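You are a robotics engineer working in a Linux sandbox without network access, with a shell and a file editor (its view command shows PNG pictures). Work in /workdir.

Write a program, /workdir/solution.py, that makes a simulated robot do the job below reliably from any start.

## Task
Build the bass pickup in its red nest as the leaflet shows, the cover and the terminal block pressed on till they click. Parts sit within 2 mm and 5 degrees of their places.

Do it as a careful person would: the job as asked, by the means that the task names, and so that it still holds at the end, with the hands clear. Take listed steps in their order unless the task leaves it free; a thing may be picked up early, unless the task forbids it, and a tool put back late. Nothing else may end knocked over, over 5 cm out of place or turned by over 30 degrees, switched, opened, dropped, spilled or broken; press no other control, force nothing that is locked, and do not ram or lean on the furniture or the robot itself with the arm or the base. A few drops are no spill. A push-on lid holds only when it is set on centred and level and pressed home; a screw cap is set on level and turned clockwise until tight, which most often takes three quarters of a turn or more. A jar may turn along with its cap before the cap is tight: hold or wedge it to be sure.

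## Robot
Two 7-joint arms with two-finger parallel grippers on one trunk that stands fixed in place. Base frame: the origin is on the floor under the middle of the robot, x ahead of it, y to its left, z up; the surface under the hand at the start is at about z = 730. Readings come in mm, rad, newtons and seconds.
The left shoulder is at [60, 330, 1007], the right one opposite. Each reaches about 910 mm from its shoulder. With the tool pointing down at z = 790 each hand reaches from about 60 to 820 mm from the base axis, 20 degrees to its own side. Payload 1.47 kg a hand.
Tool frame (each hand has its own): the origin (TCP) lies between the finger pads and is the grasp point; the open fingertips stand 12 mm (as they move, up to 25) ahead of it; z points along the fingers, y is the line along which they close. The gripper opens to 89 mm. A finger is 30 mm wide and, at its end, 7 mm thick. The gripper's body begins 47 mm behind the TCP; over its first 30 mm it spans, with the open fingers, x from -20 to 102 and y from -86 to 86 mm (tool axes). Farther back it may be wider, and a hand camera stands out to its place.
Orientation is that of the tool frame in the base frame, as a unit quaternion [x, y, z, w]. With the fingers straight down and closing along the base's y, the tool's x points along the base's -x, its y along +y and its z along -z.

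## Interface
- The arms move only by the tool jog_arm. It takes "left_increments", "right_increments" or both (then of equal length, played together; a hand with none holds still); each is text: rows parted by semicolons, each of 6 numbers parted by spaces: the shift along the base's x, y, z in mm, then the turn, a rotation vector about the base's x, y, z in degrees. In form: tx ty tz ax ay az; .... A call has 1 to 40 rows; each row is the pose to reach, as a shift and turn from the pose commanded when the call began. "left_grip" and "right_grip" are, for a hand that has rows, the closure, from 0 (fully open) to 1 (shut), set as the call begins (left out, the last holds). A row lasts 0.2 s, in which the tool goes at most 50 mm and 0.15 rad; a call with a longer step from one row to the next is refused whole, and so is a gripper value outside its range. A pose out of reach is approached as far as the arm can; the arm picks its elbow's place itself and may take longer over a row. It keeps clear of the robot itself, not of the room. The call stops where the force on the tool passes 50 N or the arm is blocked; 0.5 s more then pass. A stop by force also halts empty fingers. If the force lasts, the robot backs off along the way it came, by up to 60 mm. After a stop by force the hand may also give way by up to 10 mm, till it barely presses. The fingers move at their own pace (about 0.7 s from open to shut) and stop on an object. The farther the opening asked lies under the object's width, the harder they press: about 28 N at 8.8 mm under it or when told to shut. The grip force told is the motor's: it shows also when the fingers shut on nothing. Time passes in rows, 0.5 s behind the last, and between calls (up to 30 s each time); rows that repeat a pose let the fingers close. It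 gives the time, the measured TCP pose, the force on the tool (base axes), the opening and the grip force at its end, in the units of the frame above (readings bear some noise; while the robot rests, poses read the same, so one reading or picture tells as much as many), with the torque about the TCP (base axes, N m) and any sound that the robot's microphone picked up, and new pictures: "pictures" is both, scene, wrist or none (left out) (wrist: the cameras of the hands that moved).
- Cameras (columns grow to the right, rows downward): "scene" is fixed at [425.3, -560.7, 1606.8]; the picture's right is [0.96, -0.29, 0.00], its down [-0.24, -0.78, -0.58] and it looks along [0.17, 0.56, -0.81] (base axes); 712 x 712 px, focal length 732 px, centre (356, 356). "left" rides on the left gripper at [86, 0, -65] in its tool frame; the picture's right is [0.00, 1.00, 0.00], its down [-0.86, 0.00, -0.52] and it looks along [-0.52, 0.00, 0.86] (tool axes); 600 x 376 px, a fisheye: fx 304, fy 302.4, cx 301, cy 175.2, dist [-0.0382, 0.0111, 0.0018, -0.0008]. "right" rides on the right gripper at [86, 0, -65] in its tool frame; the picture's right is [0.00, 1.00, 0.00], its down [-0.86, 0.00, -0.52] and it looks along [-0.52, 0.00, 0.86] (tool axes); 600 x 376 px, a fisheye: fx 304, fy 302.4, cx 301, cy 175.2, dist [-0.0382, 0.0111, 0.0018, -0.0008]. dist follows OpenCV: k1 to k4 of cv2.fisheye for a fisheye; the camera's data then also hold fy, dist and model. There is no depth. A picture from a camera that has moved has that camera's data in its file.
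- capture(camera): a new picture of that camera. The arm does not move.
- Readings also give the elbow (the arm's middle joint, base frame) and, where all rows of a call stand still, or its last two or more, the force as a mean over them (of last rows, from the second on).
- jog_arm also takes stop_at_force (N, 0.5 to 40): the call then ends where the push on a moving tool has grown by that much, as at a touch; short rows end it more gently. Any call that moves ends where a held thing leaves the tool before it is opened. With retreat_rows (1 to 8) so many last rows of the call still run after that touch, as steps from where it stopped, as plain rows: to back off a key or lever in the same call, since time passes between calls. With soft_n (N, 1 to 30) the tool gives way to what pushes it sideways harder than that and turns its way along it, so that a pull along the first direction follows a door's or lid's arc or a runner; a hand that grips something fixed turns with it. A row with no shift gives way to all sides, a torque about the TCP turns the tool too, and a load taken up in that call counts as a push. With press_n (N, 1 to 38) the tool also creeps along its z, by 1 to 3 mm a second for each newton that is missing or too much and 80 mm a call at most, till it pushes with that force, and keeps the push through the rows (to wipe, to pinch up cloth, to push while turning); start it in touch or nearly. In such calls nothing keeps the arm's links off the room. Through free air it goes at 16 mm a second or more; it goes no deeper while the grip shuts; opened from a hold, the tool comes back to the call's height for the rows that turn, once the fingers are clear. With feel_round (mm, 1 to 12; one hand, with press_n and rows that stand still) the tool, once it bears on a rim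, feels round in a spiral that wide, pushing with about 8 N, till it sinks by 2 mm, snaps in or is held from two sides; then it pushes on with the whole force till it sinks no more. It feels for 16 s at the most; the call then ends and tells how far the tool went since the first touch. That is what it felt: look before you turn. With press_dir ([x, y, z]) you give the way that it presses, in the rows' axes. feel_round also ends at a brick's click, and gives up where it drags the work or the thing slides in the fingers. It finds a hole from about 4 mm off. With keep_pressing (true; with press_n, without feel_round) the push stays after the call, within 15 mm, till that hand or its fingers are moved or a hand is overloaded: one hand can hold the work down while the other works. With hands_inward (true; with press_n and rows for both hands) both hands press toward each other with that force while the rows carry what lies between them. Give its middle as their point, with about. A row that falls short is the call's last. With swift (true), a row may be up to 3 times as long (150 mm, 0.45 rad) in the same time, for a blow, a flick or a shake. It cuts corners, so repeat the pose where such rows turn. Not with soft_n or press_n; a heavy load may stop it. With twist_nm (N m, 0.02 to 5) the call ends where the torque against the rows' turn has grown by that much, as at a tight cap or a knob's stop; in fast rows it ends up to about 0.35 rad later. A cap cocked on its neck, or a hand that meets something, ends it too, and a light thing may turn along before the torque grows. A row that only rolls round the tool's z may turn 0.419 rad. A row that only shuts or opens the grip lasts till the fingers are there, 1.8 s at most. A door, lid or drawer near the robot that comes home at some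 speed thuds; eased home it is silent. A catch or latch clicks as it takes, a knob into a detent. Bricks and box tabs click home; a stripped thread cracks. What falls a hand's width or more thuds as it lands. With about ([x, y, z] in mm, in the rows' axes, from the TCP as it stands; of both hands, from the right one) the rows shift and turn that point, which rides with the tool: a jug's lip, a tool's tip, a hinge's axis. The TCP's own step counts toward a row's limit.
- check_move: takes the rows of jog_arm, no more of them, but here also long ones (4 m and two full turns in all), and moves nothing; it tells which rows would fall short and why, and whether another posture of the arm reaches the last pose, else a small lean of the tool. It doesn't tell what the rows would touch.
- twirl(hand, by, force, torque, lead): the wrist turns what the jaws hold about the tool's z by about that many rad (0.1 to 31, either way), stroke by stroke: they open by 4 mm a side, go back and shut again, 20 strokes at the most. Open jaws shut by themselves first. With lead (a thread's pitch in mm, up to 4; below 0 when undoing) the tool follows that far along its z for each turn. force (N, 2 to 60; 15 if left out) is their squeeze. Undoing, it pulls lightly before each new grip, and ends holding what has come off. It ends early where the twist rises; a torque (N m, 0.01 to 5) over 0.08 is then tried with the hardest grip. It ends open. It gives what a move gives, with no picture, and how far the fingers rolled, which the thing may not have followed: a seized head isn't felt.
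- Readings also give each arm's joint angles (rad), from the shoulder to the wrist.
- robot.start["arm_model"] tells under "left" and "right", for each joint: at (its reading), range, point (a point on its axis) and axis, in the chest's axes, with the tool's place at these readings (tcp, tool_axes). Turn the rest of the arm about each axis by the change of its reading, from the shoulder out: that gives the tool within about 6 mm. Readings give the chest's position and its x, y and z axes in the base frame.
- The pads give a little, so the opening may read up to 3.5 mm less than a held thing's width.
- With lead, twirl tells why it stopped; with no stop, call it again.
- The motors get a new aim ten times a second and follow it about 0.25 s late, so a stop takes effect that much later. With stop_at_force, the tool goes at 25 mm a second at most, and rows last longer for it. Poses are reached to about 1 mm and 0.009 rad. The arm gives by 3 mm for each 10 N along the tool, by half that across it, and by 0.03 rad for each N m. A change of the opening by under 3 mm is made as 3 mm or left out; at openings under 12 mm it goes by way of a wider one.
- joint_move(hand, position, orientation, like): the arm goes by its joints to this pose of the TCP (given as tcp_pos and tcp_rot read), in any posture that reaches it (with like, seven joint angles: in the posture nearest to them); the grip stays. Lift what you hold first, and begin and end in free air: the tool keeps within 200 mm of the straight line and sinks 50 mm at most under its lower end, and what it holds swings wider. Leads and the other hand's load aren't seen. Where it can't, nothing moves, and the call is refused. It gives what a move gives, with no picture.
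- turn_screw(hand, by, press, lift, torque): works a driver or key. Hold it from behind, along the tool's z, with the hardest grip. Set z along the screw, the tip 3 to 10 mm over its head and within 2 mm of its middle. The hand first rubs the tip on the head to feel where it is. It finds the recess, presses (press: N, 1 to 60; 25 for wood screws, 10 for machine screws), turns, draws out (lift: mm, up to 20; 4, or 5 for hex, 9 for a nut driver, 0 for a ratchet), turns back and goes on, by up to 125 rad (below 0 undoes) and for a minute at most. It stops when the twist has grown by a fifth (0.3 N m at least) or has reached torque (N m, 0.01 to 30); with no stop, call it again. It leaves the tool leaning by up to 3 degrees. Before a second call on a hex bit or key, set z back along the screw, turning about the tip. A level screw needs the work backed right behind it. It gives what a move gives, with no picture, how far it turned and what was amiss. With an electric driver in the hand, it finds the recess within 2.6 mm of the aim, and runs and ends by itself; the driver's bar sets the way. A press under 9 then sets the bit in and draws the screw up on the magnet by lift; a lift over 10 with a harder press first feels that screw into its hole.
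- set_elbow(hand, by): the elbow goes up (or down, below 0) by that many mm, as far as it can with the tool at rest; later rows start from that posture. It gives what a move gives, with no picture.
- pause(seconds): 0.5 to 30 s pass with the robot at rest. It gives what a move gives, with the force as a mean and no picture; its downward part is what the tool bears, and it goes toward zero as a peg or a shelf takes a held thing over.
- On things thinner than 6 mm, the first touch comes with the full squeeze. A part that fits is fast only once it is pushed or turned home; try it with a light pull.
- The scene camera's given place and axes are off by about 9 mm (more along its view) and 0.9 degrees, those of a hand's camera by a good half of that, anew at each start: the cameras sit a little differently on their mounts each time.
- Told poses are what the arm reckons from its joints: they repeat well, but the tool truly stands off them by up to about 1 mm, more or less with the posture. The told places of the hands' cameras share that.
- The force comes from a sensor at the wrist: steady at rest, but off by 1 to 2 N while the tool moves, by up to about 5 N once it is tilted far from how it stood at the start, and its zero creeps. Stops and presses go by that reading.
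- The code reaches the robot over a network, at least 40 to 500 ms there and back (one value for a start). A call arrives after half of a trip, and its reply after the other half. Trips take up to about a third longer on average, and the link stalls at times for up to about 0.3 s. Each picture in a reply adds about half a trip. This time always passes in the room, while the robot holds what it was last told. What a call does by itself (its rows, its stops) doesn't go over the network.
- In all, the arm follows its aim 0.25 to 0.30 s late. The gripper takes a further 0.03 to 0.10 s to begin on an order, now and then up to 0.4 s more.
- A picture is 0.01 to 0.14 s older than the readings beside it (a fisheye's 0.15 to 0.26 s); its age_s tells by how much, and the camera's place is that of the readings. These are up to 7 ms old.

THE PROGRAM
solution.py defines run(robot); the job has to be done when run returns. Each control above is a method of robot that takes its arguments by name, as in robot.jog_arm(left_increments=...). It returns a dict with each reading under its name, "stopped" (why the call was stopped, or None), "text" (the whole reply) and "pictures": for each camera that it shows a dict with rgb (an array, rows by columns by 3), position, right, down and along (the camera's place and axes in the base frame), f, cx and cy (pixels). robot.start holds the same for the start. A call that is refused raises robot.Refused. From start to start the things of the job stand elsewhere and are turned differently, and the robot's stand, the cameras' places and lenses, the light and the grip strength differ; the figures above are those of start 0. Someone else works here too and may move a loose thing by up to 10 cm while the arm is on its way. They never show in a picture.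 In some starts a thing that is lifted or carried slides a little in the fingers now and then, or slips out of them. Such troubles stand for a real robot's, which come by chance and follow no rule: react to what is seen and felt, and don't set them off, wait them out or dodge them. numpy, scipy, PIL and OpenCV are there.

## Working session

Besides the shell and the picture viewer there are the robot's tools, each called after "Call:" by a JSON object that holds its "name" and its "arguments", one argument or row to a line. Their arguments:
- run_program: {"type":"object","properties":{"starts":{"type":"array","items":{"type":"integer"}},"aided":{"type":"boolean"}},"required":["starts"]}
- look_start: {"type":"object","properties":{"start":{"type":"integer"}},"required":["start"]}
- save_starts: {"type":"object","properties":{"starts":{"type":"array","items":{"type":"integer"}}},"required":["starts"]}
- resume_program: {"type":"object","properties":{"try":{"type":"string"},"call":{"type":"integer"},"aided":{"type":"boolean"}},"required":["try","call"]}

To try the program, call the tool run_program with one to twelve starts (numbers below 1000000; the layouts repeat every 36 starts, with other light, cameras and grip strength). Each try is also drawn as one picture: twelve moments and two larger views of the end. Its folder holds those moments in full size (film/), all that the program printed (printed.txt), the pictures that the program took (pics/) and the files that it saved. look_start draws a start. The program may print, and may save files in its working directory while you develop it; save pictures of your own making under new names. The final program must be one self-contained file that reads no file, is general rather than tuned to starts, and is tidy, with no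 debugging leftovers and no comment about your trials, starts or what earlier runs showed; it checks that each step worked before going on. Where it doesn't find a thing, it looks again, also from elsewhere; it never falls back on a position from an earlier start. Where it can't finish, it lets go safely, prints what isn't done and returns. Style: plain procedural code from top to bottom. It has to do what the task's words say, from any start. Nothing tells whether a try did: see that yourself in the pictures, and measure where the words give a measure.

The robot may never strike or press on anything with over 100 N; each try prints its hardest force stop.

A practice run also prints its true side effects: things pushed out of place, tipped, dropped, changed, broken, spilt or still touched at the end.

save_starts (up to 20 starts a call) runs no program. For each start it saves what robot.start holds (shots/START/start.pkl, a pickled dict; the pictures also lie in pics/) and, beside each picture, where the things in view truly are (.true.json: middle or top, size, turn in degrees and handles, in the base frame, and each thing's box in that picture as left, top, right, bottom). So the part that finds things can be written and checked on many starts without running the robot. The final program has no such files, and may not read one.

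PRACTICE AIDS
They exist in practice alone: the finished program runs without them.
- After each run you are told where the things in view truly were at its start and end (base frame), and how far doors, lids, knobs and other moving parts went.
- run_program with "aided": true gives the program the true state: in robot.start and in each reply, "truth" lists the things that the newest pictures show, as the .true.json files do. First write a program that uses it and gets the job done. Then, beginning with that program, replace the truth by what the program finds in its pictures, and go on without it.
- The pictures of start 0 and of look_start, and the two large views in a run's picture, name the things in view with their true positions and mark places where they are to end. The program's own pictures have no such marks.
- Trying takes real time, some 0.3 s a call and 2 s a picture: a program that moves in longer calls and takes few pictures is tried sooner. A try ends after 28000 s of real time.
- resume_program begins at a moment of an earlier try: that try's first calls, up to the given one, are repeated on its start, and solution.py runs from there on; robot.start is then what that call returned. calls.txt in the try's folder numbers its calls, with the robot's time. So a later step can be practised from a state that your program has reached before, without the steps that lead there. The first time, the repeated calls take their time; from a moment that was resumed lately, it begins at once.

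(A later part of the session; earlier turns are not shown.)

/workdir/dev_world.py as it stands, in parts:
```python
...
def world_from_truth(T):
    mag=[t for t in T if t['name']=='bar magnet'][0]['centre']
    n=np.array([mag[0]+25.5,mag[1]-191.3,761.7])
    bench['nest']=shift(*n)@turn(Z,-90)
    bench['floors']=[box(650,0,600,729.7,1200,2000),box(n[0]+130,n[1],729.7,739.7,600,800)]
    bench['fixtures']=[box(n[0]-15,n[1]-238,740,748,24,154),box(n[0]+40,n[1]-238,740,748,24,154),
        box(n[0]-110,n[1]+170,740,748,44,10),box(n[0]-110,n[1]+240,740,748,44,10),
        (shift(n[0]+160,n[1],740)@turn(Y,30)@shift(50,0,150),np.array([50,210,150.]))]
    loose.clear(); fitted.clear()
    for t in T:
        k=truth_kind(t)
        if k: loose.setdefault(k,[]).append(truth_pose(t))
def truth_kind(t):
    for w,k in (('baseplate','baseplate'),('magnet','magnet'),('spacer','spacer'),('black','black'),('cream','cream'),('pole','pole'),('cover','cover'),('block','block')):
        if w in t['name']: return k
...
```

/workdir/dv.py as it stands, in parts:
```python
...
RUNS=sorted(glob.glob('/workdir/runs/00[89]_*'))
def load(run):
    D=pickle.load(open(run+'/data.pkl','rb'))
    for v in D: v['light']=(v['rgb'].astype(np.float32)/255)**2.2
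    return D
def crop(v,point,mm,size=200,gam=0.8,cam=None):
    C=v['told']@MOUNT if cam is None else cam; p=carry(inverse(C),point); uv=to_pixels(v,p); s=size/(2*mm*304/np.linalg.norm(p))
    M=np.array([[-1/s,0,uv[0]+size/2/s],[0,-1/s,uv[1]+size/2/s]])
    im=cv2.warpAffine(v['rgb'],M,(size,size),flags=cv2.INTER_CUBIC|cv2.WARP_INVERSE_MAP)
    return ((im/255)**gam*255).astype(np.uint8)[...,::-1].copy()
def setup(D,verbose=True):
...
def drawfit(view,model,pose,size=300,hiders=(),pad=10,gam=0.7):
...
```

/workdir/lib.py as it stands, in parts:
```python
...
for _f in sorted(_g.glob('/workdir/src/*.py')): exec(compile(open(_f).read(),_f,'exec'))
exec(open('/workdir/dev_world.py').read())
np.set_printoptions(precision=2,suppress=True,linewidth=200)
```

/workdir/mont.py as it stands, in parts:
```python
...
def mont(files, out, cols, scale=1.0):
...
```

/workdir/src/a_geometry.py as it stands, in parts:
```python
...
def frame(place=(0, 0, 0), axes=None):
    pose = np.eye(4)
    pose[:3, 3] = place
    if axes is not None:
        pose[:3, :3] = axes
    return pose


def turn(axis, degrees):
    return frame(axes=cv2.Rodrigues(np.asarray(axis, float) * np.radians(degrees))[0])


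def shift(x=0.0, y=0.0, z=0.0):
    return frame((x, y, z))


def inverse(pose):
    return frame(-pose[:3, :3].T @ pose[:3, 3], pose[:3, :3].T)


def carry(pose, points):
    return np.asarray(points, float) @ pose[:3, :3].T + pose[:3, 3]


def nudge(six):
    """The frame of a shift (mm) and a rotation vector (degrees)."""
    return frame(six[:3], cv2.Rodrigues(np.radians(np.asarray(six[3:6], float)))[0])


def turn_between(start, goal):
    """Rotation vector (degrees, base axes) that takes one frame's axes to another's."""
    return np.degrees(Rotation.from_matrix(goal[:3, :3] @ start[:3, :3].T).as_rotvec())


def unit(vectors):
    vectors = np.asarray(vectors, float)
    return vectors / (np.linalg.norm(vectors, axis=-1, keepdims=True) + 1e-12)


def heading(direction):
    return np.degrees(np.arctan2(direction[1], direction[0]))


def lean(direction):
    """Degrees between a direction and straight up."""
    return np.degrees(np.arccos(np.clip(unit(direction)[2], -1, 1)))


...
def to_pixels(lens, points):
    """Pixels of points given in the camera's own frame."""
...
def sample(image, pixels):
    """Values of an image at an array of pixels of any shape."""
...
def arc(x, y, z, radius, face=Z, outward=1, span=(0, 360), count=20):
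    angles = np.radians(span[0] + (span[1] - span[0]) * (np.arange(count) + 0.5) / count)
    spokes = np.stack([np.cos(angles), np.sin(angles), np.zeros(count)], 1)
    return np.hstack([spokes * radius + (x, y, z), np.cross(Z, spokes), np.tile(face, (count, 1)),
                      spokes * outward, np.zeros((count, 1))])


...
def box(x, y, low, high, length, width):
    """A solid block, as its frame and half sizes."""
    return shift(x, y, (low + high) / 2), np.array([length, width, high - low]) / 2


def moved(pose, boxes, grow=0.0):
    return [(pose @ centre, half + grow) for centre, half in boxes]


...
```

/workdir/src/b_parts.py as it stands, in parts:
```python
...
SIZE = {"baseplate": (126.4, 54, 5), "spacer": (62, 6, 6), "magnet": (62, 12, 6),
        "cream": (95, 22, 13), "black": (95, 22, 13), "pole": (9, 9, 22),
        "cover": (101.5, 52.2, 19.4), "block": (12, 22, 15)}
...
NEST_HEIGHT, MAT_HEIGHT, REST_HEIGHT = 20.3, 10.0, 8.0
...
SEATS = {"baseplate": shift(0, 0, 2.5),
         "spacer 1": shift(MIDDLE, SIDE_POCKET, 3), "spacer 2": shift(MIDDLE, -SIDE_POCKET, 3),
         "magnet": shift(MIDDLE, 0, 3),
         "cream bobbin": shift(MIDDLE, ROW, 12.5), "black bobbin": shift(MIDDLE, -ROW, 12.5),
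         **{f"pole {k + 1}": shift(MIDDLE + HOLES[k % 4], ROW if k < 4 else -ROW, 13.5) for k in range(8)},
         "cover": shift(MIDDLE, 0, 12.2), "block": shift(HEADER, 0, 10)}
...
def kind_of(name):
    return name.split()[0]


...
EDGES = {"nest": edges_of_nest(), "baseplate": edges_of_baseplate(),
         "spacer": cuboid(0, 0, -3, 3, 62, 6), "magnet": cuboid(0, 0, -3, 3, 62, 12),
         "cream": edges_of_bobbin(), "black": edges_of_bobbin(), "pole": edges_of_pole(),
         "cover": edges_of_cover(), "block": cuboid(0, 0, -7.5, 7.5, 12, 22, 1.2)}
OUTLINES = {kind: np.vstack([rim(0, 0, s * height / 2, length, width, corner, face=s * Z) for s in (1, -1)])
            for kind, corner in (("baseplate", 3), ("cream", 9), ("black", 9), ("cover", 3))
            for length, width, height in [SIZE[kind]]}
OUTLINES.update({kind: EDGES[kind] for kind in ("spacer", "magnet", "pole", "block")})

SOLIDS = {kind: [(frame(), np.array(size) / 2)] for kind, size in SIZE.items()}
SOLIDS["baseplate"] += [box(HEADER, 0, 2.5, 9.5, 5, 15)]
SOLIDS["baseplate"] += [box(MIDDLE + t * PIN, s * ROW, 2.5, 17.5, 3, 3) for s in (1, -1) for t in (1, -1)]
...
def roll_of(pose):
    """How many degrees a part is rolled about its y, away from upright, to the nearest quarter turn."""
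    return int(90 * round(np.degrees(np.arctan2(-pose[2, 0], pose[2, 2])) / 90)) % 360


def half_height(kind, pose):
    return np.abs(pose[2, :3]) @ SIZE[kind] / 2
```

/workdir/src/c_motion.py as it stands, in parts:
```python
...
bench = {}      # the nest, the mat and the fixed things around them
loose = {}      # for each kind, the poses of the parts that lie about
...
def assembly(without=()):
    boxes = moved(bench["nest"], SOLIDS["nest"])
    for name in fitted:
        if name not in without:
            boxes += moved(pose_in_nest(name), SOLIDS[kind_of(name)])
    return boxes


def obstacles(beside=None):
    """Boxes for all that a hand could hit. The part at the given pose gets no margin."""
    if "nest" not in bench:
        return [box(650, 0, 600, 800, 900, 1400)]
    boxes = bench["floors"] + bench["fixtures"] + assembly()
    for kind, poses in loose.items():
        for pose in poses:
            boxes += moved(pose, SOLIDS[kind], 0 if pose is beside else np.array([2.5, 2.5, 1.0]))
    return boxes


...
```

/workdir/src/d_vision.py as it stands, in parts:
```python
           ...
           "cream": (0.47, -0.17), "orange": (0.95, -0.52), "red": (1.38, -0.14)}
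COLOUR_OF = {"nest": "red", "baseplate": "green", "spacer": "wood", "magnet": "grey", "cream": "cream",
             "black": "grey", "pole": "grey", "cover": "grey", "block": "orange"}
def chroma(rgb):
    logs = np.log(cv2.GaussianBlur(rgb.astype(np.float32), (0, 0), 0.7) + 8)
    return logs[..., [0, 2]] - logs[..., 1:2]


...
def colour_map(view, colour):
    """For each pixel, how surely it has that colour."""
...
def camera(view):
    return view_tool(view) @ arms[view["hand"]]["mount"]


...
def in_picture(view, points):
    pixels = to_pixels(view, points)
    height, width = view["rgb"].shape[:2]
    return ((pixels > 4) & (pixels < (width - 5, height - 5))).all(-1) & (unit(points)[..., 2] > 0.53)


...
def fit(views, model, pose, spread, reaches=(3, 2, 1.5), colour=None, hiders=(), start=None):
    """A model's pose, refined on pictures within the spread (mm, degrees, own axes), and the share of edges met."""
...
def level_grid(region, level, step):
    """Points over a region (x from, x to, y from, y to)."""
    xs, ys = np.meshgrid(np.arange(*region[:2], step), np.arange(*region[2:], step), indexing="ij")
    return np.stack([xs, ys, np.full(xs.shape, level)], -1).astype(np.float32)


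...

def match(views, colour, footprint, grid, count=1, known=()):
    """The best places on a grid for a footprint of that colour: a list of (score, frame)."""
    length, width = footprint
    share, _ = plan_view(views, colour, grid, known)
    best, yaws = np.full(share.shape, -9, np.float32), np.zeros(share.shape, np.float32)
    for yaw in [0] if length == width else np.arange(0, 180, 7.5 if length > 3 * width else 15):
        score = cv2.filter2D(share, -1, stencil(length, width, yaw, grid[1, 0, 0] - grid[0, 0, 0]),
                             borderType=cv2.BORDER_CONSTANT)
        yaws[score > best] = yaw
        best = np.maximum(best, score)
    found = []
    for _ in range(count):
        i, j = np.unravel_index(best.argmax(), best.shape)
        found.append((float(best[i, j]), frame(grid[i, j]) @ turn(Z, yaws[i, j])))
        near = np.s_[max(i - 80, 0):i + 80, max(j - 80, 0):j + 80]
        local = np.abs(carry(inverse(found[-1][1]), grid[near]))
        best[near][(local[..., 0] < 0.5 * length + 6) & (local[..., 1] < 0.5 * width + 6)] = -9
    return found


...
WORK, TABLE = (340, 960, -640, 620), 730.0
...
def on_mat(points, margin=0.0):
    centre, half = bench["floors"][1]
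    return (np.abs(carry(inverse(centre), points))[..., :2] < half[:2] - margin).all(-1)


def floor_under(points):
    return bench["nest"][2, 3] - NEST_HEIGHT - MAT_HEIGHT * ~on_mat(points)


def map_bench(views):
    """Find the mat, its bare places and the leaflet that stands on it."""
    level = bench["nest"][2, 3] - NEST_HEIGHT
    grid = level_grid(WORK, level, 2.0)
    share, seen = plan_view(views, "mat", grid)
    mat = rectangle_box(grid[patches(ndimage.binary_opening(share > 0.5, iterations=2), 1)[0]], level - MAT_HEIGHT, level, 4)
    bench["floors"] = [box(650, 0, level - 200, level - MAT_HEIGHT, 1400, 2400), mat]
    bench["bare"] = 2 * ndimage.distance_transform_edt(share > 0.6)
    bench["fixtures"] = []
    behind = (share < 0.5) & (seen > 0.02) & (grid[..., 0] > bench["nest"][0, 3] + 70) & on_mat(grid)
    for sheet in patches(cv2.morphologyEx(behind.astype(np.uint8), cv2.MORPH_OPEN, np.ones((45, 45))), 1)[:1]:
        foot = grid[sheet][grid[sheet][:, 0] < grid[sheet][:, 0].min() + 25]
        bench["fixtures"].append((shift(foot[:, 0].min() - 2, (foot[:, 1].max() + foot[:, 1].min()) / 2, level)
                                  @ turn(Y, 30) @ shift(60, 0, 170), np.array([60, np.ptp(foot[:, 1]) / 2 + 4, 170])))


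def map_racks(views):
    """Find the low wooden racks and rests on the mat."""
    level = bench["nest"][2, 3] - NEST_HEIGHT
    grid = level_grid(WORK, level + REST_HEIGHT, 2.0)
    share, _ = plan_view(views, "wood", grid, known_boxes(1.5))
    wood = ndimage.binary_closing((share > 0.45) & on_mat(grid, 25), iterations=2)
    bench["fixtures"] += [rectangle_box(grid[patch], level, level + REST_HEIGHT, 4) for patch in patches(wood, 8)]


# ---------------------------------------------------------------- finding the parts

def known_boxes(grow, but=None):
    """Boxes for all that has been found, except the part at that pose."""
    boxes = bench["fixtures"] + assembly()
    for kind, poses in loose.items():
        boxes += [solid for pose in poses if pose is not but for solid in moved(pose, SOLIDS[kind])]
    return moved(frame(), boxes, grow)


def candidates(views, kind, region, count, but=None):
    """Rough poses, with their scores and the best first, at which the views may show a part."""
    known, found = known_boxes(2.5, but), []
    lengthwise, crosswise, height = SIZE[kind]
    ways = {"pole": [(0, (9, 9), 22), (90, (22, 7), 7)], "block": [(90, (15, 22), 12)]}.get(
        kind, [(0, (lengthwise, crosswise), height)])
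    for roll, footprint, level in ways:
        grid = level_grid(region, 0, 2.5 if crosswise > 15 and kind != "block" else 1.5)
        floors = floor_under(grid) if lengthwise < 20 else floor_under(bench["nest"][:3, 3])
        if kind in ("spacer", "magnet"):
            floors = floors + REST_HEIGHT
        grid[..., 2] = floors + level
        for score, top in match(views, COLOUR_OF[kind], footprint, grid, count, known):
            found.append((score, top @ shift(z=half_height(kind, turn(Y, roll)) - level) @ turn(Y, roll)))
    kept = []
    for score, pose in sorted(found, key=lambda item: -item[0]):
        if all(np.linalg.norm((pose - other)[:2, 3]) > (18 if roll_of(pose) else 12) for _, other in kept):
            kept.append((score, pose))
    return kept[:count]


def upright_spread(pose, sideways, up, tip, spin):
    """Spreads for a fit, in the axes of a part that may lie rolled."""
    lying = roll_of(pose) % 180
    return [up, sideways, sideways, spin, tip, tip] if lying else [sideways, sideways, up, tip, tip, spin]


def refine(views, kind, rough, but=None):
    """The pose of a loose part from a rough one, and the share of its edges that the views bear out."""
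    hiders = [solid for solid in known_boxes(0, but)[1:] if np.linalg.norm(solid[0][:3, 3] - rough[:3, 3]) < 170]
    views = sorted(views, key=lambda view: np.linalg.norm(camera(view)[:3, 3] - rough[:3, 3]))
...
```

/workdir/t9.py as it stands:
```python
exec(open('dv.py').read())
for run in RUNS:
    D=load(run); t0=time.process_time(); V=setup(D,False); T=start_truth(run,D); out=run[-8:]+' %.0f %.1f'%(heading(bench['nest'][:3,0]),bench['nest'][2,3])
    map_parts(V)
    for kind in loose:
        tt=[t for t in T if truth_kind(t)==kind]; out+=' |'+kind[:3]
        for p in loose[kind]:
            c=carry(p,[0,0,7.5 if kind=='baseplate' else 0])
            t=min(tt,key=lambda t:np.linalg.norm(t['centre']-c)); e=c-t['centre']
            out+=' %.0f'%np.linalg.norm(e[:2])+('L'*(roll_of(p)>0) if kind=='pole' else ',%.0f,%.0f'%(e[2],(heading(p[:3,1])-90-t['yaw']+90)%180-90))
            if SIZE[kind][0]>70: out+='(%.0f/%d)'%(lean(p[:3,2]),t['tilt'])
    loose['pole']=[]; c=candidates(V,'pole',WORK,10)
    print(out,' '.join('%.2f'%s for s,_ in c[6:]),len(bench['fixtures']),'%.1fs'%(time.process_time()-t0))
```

View /workdir/v/b.png

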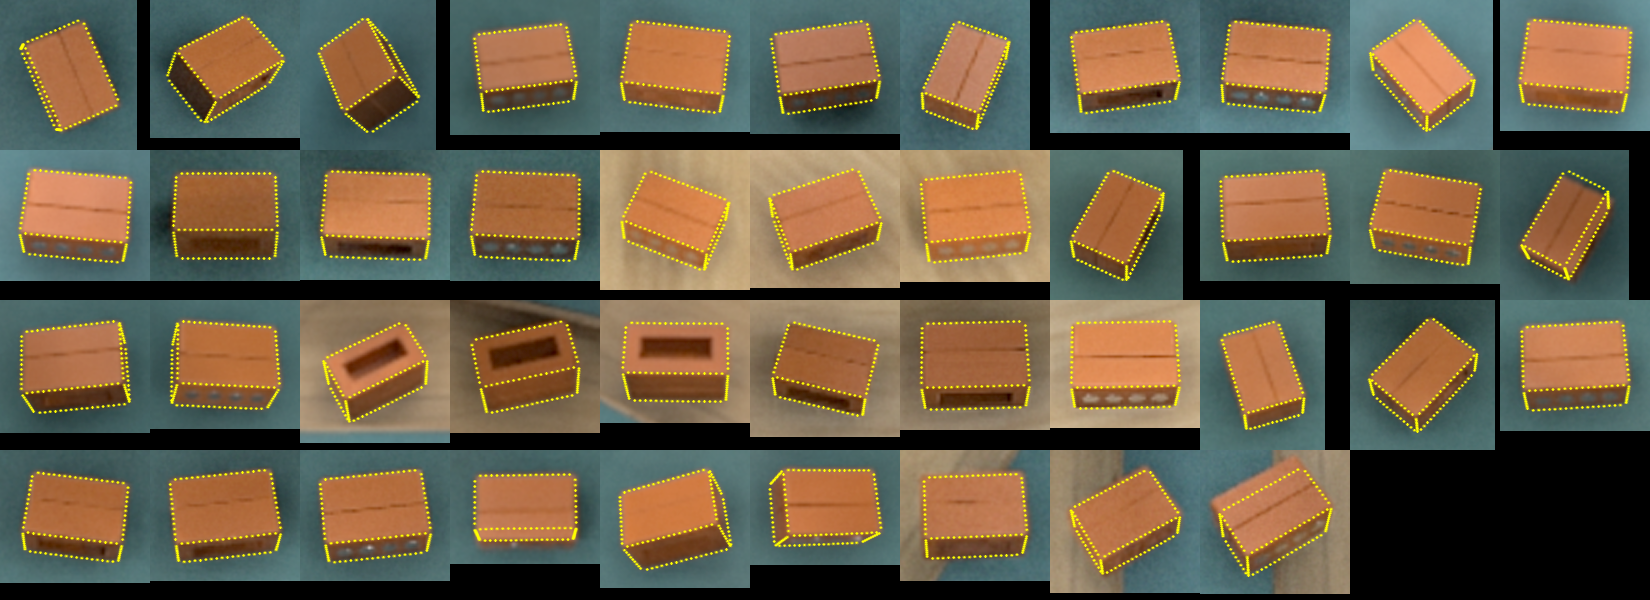

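View /workdir/v/a.png

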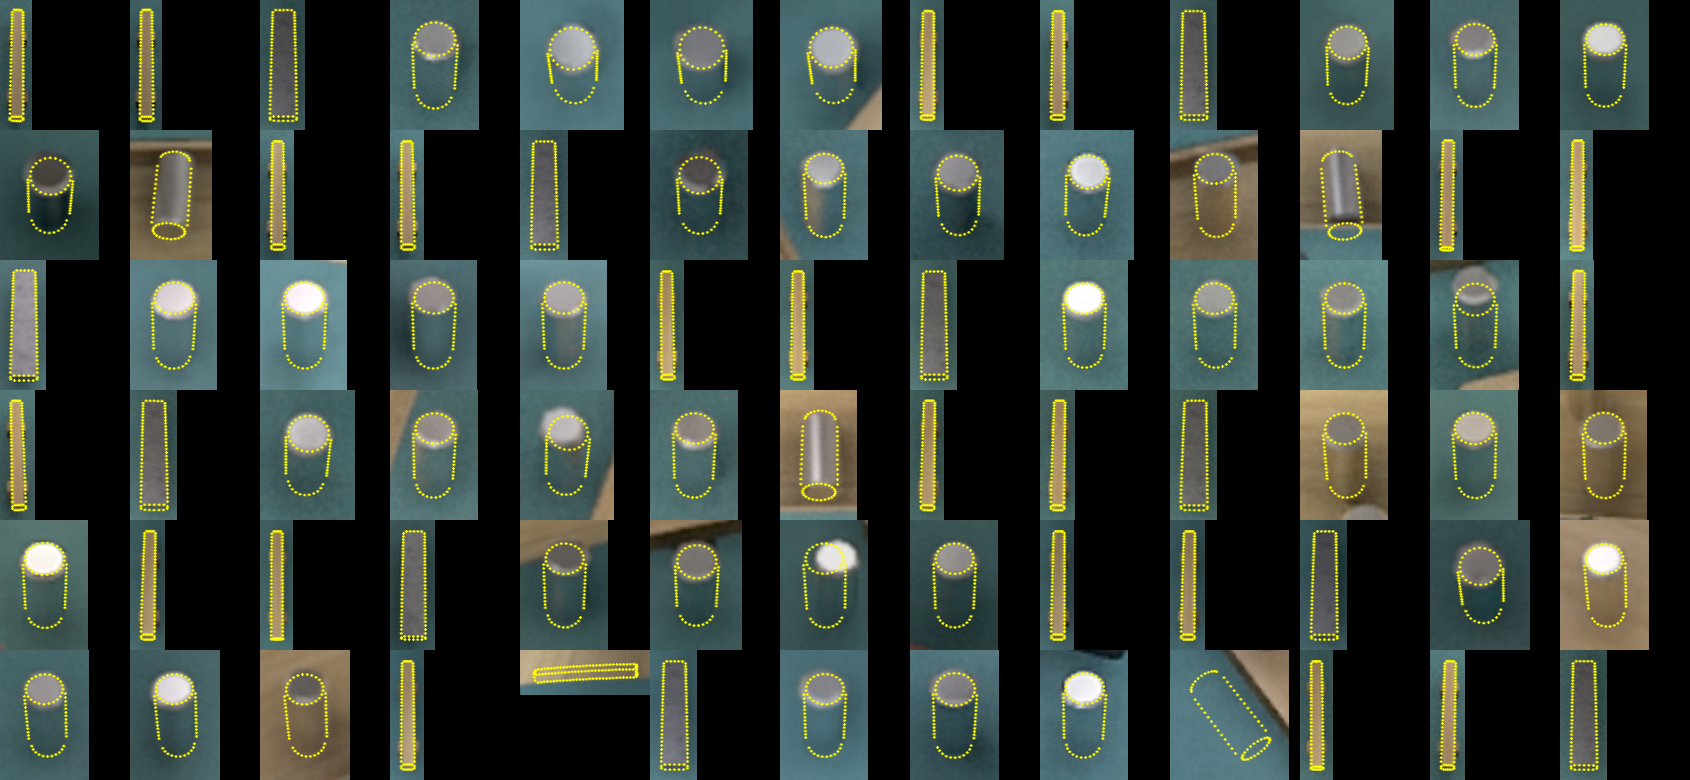

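```bash
cd /workdir && python3 - <<'E'
s=open('src/d_vision.py').read()
a=s.index("# ---------------------------------------------------------------- finding the parts")
s=s[:a]+'''# ---------------------------------------------------------------- finding the parts

def known_boxes(grow, but=None):
    """Boxes for the leaflet, the nest and the larger parts, except the part at that pose."""
    boxes = bench["leaflet"] + assembly()
    for kind in loose.keys() - {"pole"}:
        boxes += [solid for pose in loose[kind] if pose is not but for solid in moved(pose, SOLIDS[kind])]
    return moved(frame(), boxes, grow)


def around(pose, reach):
    x, y = pose[:2, 3]
    return x - reach, min(x + reach, WORK[1]), y - reach, y + reach


def candidates(views, kind, region, count, but=None):
    """Rough poses, with their scores and the best first, at which the views may show a part."""
    length, width, height = SIZE[kind]
    known, found = known_boxes(2.5, but), []
    mat = bench["nest"][2, 3] - NEST_HEIGHT
    floors = {"spacer": (mat + REST_HEIGHT, mat), "magnet": (mat + REST_HEIGHT, mat)}.get(
        kind, (mat,) if length > 70 else (mat, mat - MAT_HEIGHT))
    ways = {"pole": [(0, (9, 9), 22), (90, (22, 7), 7)], "block": [(90, (15, 22), 12)]}.get(
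        kind, [(0, (length, width), height)])
    for floor in floors:
        for roll, footprint, top in ways:
            grid = level_grid(region, floor + top, 2.5 if length > 70 else 1.5)
            allowed = ~on_mat(grid, 1) if floor < mat else on_mat(grid, -60 if length > 70 else -5)
            for score, pose in match(views, COLOUR_OF[kind], footprint, grid, count, known, allowed):
                found.append((score, pose @ shift(z=half_height(kind, turn(Y, roll)) - top) @ turn(Y, roll)))
    kept = []
    for score, pose in sorted(found, key=lambda item: -item[0]):
        if all(np.linalg.norm((pose - other)[:2, 3]) > (20 if roll_of(pose) else 13) for _, other in kept):
            kept.append((score, pose))
    return kept[:count]


def upright_spread(pose, sideways, up, tip, spin):
    """Spreads for a fit, in the axes of a part that may lie rolled."""
    lying = roll_of(pose) % 180
    return [up, sideways, sideways, spin, tip, tip] if lying else [sideways, sideways, up, tip, tip, spin]


def slid_to(view, pose, level):
    """The pose at another height that a view shows at the same place."""
    way = pose[:3, 3] - camera(view)[:3, 3]
    return frame(way * (level - pose[2, 3]) / way[2]) @ pose


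def face_marks(view, pose, side):
    """How grey (screws) and how dark (socket) the middle of the block's upper (1) or lower (-1) face looks."""
    ys = np.arange(-8, 8.1, 0.5)
    strips = np.array([[(x, y, 7.5 * side) for y in ys] for x in (0, -4.6, 4.6)])
    pixels = to_pixels(view, carry(inverse(camera(view)) @ pose, strips))
    redness, light = sample(chroma(view["rgb"])[..., 0], pixels), sample(view["light"][..., 0], pixels)
    grey = np.median(redness[1:]) - np.percentile(redness[0], 25)
    dark = 1 - np.median(light[0]) / np.median(light[1:])
    return grey, dark


def refine_block(views, rough, outlined, edged):
    """Tell a standing block from a lying one by its upper face, and a lying one's screws from its socket."""
    view, (x, y, _) = views[0], rough[:3, 3]
    floors = {float(floor_under(np.array([x + dx, y + dy, 0]))) for dx in (-12, 12) for dy in (-12, 12)}
    fits = {}
    for roll in (0, 90):
        ways = [slid_to(view, frame(rough[:3, 3]) @ turn(Z, heading(rough[:3, 1]) + spin) @ turn(Y, roll),
                        floor + half_height("block", turn(Y, roll))) for floor in floors for spin in (0, 45, 90, 135)]
        fits[roll] = max((edged(way, outlined(way, 0.5, 0), 0.7, 0.3) for way in ways), key=lambda result: result[1])
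    grey, dark = face_marks(view, fits[0][0], 1)
    if fits[0][1] > 0.7 * fits[90][1] and (grey > 0.2 or dark > 0.5):
        return fits[0][0] @ turn(Y, 0 if grey > 0.2 and dark < 0.75 else 180), fits[0][1]
    pose, share = fits[90]
    toward = unit(camera(view)[:3, 3] - pose[:3, 3]) @ pose[:3, 2]
    screws = face_marks(view, pose, np.sign(toward))[0] > 0.2 if abs(toward) > 0.3 else None
    backward = pose[:3, 2] @ rough[:3, 2] < 0 if screws is None else screws != (toward > 0)
    return (pose @ turn(X, 180) if backward else pose), share


def refine(views, kind, rough, but=None):
    """The pose of a loose part from a rough one, and the share of its edges that the views bear out."""
    hiders = [solid for solid in known_boxes(0, but) if np.linalg.norm(solid[0][:3, 3] - rough[:3, 3]) < 170]
    views = sorted(views, key=lambda view: np.linalg.norm(camera(view)[:3, 3] - rough[:3, 3]))
    views = [view for view in views if in_picture(view, carry(inverse(camera(view)), rough[:3, 3]))][:3] or views[:1]
    scale = 300 / np.linalg.norm(camera(views[0])[:3, 3] - rough[:3, 3])
    disc = kind == "pole" and not roll_of(rough)

    def outlined(pose, up, tip):
        reaches = [max(reach * scale, 2.5) for reach in (7, 5, 3, 2, 1)[0 if SIZE[kind][0] > 70 else 1:]]
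        return fit(views, OUTLINES["disc" if disc else kind], pose, upright_spread(pose, 5, up, tip, 0 if disc else 15),
                   reaches, COLOUR_OF[kind], hiders)[0]

    def edged(pose, start, up, tip):
        return fit(views, OUTLINES["disc"] if disc else EDGES[kind], pose,
                   upright_spread(pose, 4, up, tip, 0 if disc else 15), (max(1.2 * scale, 3), 3, 2, 1.5, 1.5),
                   None, hiders, start)

    if kind == "block":
        return refine_block(views, rough, outlined, edged)
    if SIZE[kind][0] < 70:
        return edged(rough, outlined(rough, 0, 0), 0.3 if kind == "pole" else 1.2, 0)
    level, free = outlined(rough, 0, 0), outlined(rough, 6, 5)
    half = free @ nudge(np.r_[0, 0, 0, turn_between(frame(), inverse(free) @ level) / 2])
    flips = [frame(), turn(Z, 180)] if kind == "baseplate" else [frame()]
    starts = (level, free, half, outlined(slid_to(views[0], level, level[2, 3] + 10), 6, 5))
    pose, _ = max((edged(rough @ flip, start @ flip, 6, 8) for start in starts for flip in flips),
                  key=lambda result: result[1])
    return edged(pose, None, 6, 8)


def colour_share(view, kind, pose):
    """How much of a part's upper face shows its colour."""
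    rest = pose @ turn(Y, -roll_of(pose))
    length, width, height = np.abs(turn(Y, roll_of(pose))[:3, :3]) @ SIZE[kind]
    spots = np.stack(np.meshgrid(*[np.linspace(-0.3, 0.3, 7) * side for side in (length, width)], [height / 2]), -1)
    points = carry(inverse(camera(view)) @ rest, spots.reshape(-1, 3))
    return float(np.mean(sample(colour_map(view, COLOUR_OF[kind]), to_pixels(view, points)) * in_picture(view, points)))


def examine(view, kind, guess):
    """The pose of a part that is thought to lie at a guess, from one close view; None if it doesn't show."""
    def tried(rough):
        pose, share = refine([view], kind, rough, guess)
        return share * min(colour_share(view, kind, pose) / 0.4, 1) / USUAL_SHARE[kind], pose

    results = [tried(guess)]
    if results[0][0] < 0.75:
        found = candidates([view], kind, around(guess, 130), 3 if kind == "pole" else 1, guess)
        others = [pose for pose in loose[kind] if pose is not guess]
        results += [tried(pose) for score, pose in found
                    if score > 0.3 and all(np.linalg.norm((pose - other)[:2, 3]) > 9 for other in others)]
    merit, pose = max(results, key=lambda result: result[0])
    return pose if merit > 0.55 else None


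def map_poles(views, region, least):
    """Add the poles that the views show in a region to the list of loose ones."""
    poles = loose.setdefault("pole", [])
    wanted = sum(kind_of(name) == "pole" for name in SEATS if name not in fitted)
    for score, pose in candidates(views, "pole", region, wanted) if wanted else ():
        if score > least and all(np.linalg.norm((pose - other)[:2, 3]) > (20 if roll_of(pose) or roll_of(other) else 13)
                                 for other in poles):
            poles.append(pose)


def map_parts(views):
    """Find all the parts that are not in yet, the most telling ones first."""
    loose.clear()
    for kind in ("baseplate", "block", "cream", "cover", "magnet", "spacer", "black"):
        wanted = sum(kind_of(name) == kind for name in SEATS if name not in fitted)
        found = [pose for score, pose in candidates(views, kind, WORK, wanted) if score > 0.25] if wanted else []
        loose[kind] = [refine(views, kind, pose)[0] for pose in found]
    map_racks(views)
    map_poles(views, WORK, 0.45)
'''
s=s.replace("def match(views, colour, footprint, grid, count=1, known=()):","def match(views, colour, footprint, grid, count=1, known=(), allowed=True):")
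s=s.replace('''    found = []
    for _ in range(count):
        i, j''','''    best, found = np.where(allowed, best, -9), []
    for _ in range(count):
        i, j''')
s=s.replace('''    bench["fixtures"] = []
''','''    bench["leaflet"], bench["racks"] = [], []
''').replace('''        bench["fixtures"].append((shift(foot''','''        bench["leaflet"].append((shift(foot''').replace('''                                  @ turn(Y, 30) @ shift(60, 0, 170)''','''                                 @ turn(Y, 30) @ shift(60, 0, 170)''').replace('''    bench["fixtures"] += [rectangle_box''','''    bench["racks"] = [rectangle_box''')
s=s.replace('''COLOUR_OF = {''','''USUAL_SHARE = {"baseplate": 0.5, "spacer": 0.55, "magnet": 0.5, "cream": 0.85, "black": 0.55,
               "pole": 0.5, "cover": 0.65, "block": 0.6}
COLOUR_OF = {''')
open('src/d_vision.py','w').write(s)
s=open('src/c_motion.py').read()
s=s.replace('''bench["floors"] + bench["fixtures"] + assembly()''','''bench["floors"] + bench["leaflet"] + bench["racks"] + assembly()''')
open('src/c_motion.py','w').write(s)
s=open('src/b_parts.py').read()
s=s.replace('''"pole", "block")})
''','''"pole", "block")})
OUTLINES["disc"] = arc(0, 0, 11, 4.2, count=32)
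OUTLINES["disc"][:, 9:12] -= 1.5 * Z
''')
open('src/b_parts.py','w').write(s)
s=open('dev_world.py').read()
s=s.replace("bench['fixtures']=[","bench['racks']=[").replace("""box(n[0]-110,n[1]+240,740,748,44,10),
        (shift""","""box(n[0]-110,n[1]+240,740,748,44,10)]
    bench['leaflet']=[(shift""").replace("761.7","760.0")
open('dev_world.py','w').write(s)
s=open('t9.py').read().replace("bench['fixtures']","bench['racks']"); open('t9.py','w').write(s)
E
cat > t12.py <<'E'
exec(open('dv.py').read())
import sys,collections
kinds=sys.argv[1].split(','); ims=[]
_fm=face_marks; FM=[]
def face_marks(*a):
    r=_fm(*a); FM.append(r); return r
for run in RUNS:
    D=load(run); V=setup(D,False); map_parts(V); out=run[-4:]
    for v in D[10:]:
        k=v['tag'].rstrip('2')
        if k not in kinds: continue
        g=min(loose[k],key=lambda p:np.linalg.norm(p[:3,3]-v['guess'][:3,3])); x,y=g[:2,3]; t0=time.process_time(); FM.clear()
        p=examine(v,k,g); dt=time.process_time()-t0; fm=' '.join('g%.2f,d%.2f'%f for f in FM)
        if p is None: out+=' |%s NONE %.2f'%(k,refine([v],k,g,g)[1]); ims.append(crop(v,g[:3,3],40,int(sys.argv[2]))); continue
        sh=refine([v],k,p,g)[1]
        tt=[t for t in v['truth'] if truth_kind(t)==k]
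        cen=carry(p,[0,0,7.5 if k=='baseplate' else 0])
        if tt:
            t=min(tt,key=lambda t:np.linalg.norm(t['centre']-cen)); e=cen-t['centre']
            out+=' |%s %.2f c%.2f %.1f,%.1f'%(k[:3],sh,colour_share(v,k,p),np.linalg.norm(e[:2]),e[2])+('' if k=='pole' and not roll_of(p) else ',%.1f(%.0f/%d)'%((heading(p[:3,1])-90-t['yaw']+(180 if k=='baseplate' else 90))%(360 if k=='baseplate' else 180)-(180 if k=='baseplate' else 90),lean(p[:3,2]),t['tilt']))
            if k=='block': out+=' z%.0f '%heading(p[:3,2])+fm
        else: out+=' |%s %.2f notruth'%(k[:3],sh)
        ims.append(drawfit(v,EDGES[k],p,int(sys.argv[2])))
    print(out)
mont(ims[:int(sys.argv[3])],'v/a.png',1700//int(sys.argv[2]))
E
python3 t12.py block 150 44; python3 t12.py pole 100 68
```

```text
rt17 |blo 0.45 c1.00 0.7,-0.7,1.4(90/90) z70 g-0.02,d0.17 g-0.02,d0.17 |blo 0.61 c1.00 1.5,-1.0,-0.1(90/90) z69 g0.01,d0.11 |blo 0.61 c1.00 0.9,-1.0,0.9(90/90) z70 g0.00,d0.15
art2 |blo 0.66 c1.00 0.6,-0.8,-0.4(90/90) z68 g-0.00,d0.02 g0.26,d0.27 |blo 0.64 c1.00 0.3,-1.1,-0.1(90/90) z68 g0.00,d0.06 g-0.09,d0.05 |blo 0.54 c1.00 0.5,-1.0,1.9(90/90) z70 g0.01,d-0.01 g0.43,d0.36
t104 |blo 0.49 c1.00 1.3,-0.5,-0.3(90/90) z173 g0.00,d0.02 |blo 0.73 c1.00 1.0,-0.7,-0.3(90/90) z-7 g-0.01,d0.14 g-0.26,d0.42 |blo 0.76 c1.00 1.0,-0.7,0.0(90/90) z-7 g-0.01,d0.04 g0.41,d0.20
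t107 |blo 0.57 c1.00 1.0,0.0,0.3(90/90) z-96 g0.01,d0.01 |blo 0.76 c1.00 1.1,-0.4,-0.0(90/90) z84 g-0.00,d0.15 g-0.17,d0.04 |blo 0.75 c1.00 1.4,-0.2,0.2(90/90) z84 g0.01,d-0.02 g0.43,d0.47
rt39 |blo 0.73 c1.00 0.4,-0.9,0.1(90/90) z-18 g0.01,d0.03 g-0.21,d0.44 |blo 0.71 c1.00 0.7,-0.9,0.5(90/90) z-18 g-0.00,d0.17 g-0.15,d0.83 |blo 0.74 c1.00 1.0,-0.9,0.3(90/90) z-18 g-0.00,d0.06 g0.39,d0.08
rt43 |blo 0.61 c1.00 1.6,-0.7,1.2(90/90) z66 g-0.01,d0.12 g0.14,d0.15 |blo 0.66 c1.00 1.1,-0.8,0.5(90/90) z-115 g-0.01,d0.06 g-0.05,d0.44 |blo 0.66 c1.00 1.2,-0.8,1.6(90/90) z67 g0.00,d0.00 g0.19,d0.12
rt47 |blo 0.59 c1.00 0.8,-1.1,0.3(90/90) z-101 g-0.02,d0.16 |blo 0.63 c1.00 0.3,-0.9,0.1(90/90) z-101 g-0.06,d0.24 g-0.10,d0.09 |blo 0.73 c1.00 1.2,-1.3,-0.9(90/90) z-102 g0.00,d0.03 g0.38,d0.57
rt49 |blo 0.33 c1.00 1.5,-0.7,0.7(90/90) z-103 g-0.03,d0.20 g-0.03,d0.20 |blo 0.49 c1.00 1.2,-1.0,1.1(90/90) z-103 g-0.04,d0.23 g-0.12,d0.17 |blo 0.58 c1.00 1.1,-1.0,0.6(90/90) z-103 g0.00,d0.01 g0.33,d0.53
rt57 |blo 0.66 c0.99 0.2,-0.2,-0.9(180/180) z-128 g-0.29,d0.89 |blo 0.62 c0.98 0.4,-0.3,-0.9(180/180) z46 g-0.13,d0.89 |blo 0.73 c1.00 0.5,-0.5,-0.3(180/180) z-162 g-0.29,d0.91
rt65 |blo 0.74 c1.00 0.3,-0.7,-0.9(90/90) z-14 g0.01,d-0.00 g-0.19,d0.76 |blo 0.73 c1.00 0.0,-0.8,-0.3(90/90) z-13 g0.00,d0.03 g-0.17,d0.71 |blo 0.78 c1.00 0.7,-0.9,-0.6(90/90) z-14 g0.01,d0.11 g0.32,d-0.65
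rt70 |blo 0.63 c1.00 0.6,-0.9,-0.6(90/90) z47 g-0.00,d0.01 |blo 0.51 c1.00 0.2,-1.0,0.9(90/90) z49 g0.44,d-0.00 |blo 0.71 c1.00 0.3,-1.2,1.2(90/90) z49 g0.01,d-0.02 g0.32,d0.39
rt80 |blo 0.73 c1.00 0.7,-1.6,0.1(90/90) z157 g-0.01,d0.11 g-0.20,d0.36 |blo 0.75 c1.00 0.7,-1.9,-0.5(90/90) z157 g-0.02,d0.17 g-0.24,d0.38 |blo 0.81 c1.00 1.2,-1.8,-0.7(90/90) z156 g0.00,d0.02 g0.37,d0.29
rt87 |blo 0.47 c1.00 1.5,-0.1,-0.4(90/90) z-38 g-0.01,d0.06 |blo 0.59 c1.00 1.4,-0.4,0.6(90/90) z-37 g-0.00,d0.06 g-0.13,d0.06 |blo 0.57 c1.00 1.1,-0.4,0.9(90/90) z-37 g0.00,d-0.00
rt98 |blo 0.68 c1.00 1.1,-0.9,30.8(90/90) z123 g0.01,d-0.05 g-0.01,d0.24 |blo 0.59 c1.00 0.1,-1.0,30.1(90/90) z122 g0.00,d0.01 g-0.04,d0.13 |blo 0.58 c1.00 1.1,-1.1,30.5(90/90) z122 g-0.00,d-0.05 g0.22,d0.04
rt17 |pol 0.64 c0.93 0.9,-0.4 |pol 0.56 c0.95 0.4,-0.4 |pol 0.73 c0.94 0.8,-0.4 |pol 0.46 c0.95 0.7,-0.4
art2 |pol 0.62 c0.93 0.3,-0.6 |pol 0.62 c0.93 0.9,-0.6 |pol 0.45 c0.97 0.7,-0.6 |pol 0.55 c0.77 0.6,-0.6 |pol 0.46 c0.68 4.3,-1.1,-85.3(90/90)
t104 |pol 0.44 c0.83 3.7,-0.2 |pol 0.55 c0.95 0.4,-0.2 |pol 0.72 c0.95 1.7,-0.2 |pol 0.49 c0.94 1.3,-0.2 |pol 0.46 c0.91 1.5,-0.2 |pol 0.41 c0.86 1.3,-0.7,-88.9(90/90)
t107 |pol 0.60 c0.95 1.1,0.4 |pol 0.53 c0.95 0.7,0.4 |pol 0.57 c0.87 0.3,0.4 |pol 0.66 c0.92 0.5,0.4
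rt39 |pol 0.60 c0.97 0.6,-0.4 |pol 0.69 c0.91 2.1,-0.4 |pol 0.65 c0.89 0.5,-0.4 |pol 0.55 c0.88 0.8,-0.4
rt43 |pol 0.51 c0.96 0.8,-0.3 |pol 0.69 c0.91 1.3,-0.3 |pol 0.49 c0.96 0.2,-0.3 |pol 0.62 c0.88 1.4,-0.3 |pol 0.41 c0.88 0.6,-0.9,89.4(90/90)
rt47 |pol 0.54 c0.75 0.9,-0.6 |pol 0.46 c0.89 2.1,-0.6 |pol 0.62 c0.82 0.4,-0.6 |pol 0.45 c0.98 0.3,-0.6
rt49 |pol 0.47 c0.81 1.9,-0.5 |pol 0.63 c0.89 1.7,-0.5 |pol 0.52 c0.97 1.4,-0.5 |pol 0.67 c0.94 2.3,-0.5
rt57 |pol 0.78 c0.90 1.3,-0.4 |pol 0.48 c0.93 0.5,-0.5 |pol 0.63 c0.95 0.9,-0.4 |pol 0.49 c0.97 0.7,-0.5 |pol 0.44 c0.75 1.1,-0.5
rt65 |pol 0.54 c0.92 2.0,-0.4 |pol 0.75 c0.90 0.9,-0.4 |pol 0.46 c0.89 0.2,-0.5 |pol 0.52 c0.95 0.8,-0.4
rt70 |pol 0.75 c0.92 0.9,-0.5 |pol 0.49 c0.84 0.4,-0.5 |pol 0.43 c0.97 0.4,-0.6 |pol 0.51 c0.96 0.8,-0.6
rt80 |pol 0.58 c0.89 0.8,-1.2 |pol 0.71 c0.91 0.7,-1.2 |pol 0.53 c0.95 0.4,-1.2 |pol 0.35 c0.85 0.2,-1.7,-89.7(90/90)
rt87 |pol 0.54 c0.86 0.8,0.1 |pol 0.59 c0.97 0.9,0.1 |pol 0.53 c0.81 0.9,0.1 |pol 0.45 c0.97 0.9,0.1
rt98 |pol 0.59 c0.83 0.3,-0.5 |pol 0.70 c0.93 0.7,-0.5 |pol 0.74 c0.95 1.0,-0.5 |pol 0.83 c0.95 1.0,-0.5
```

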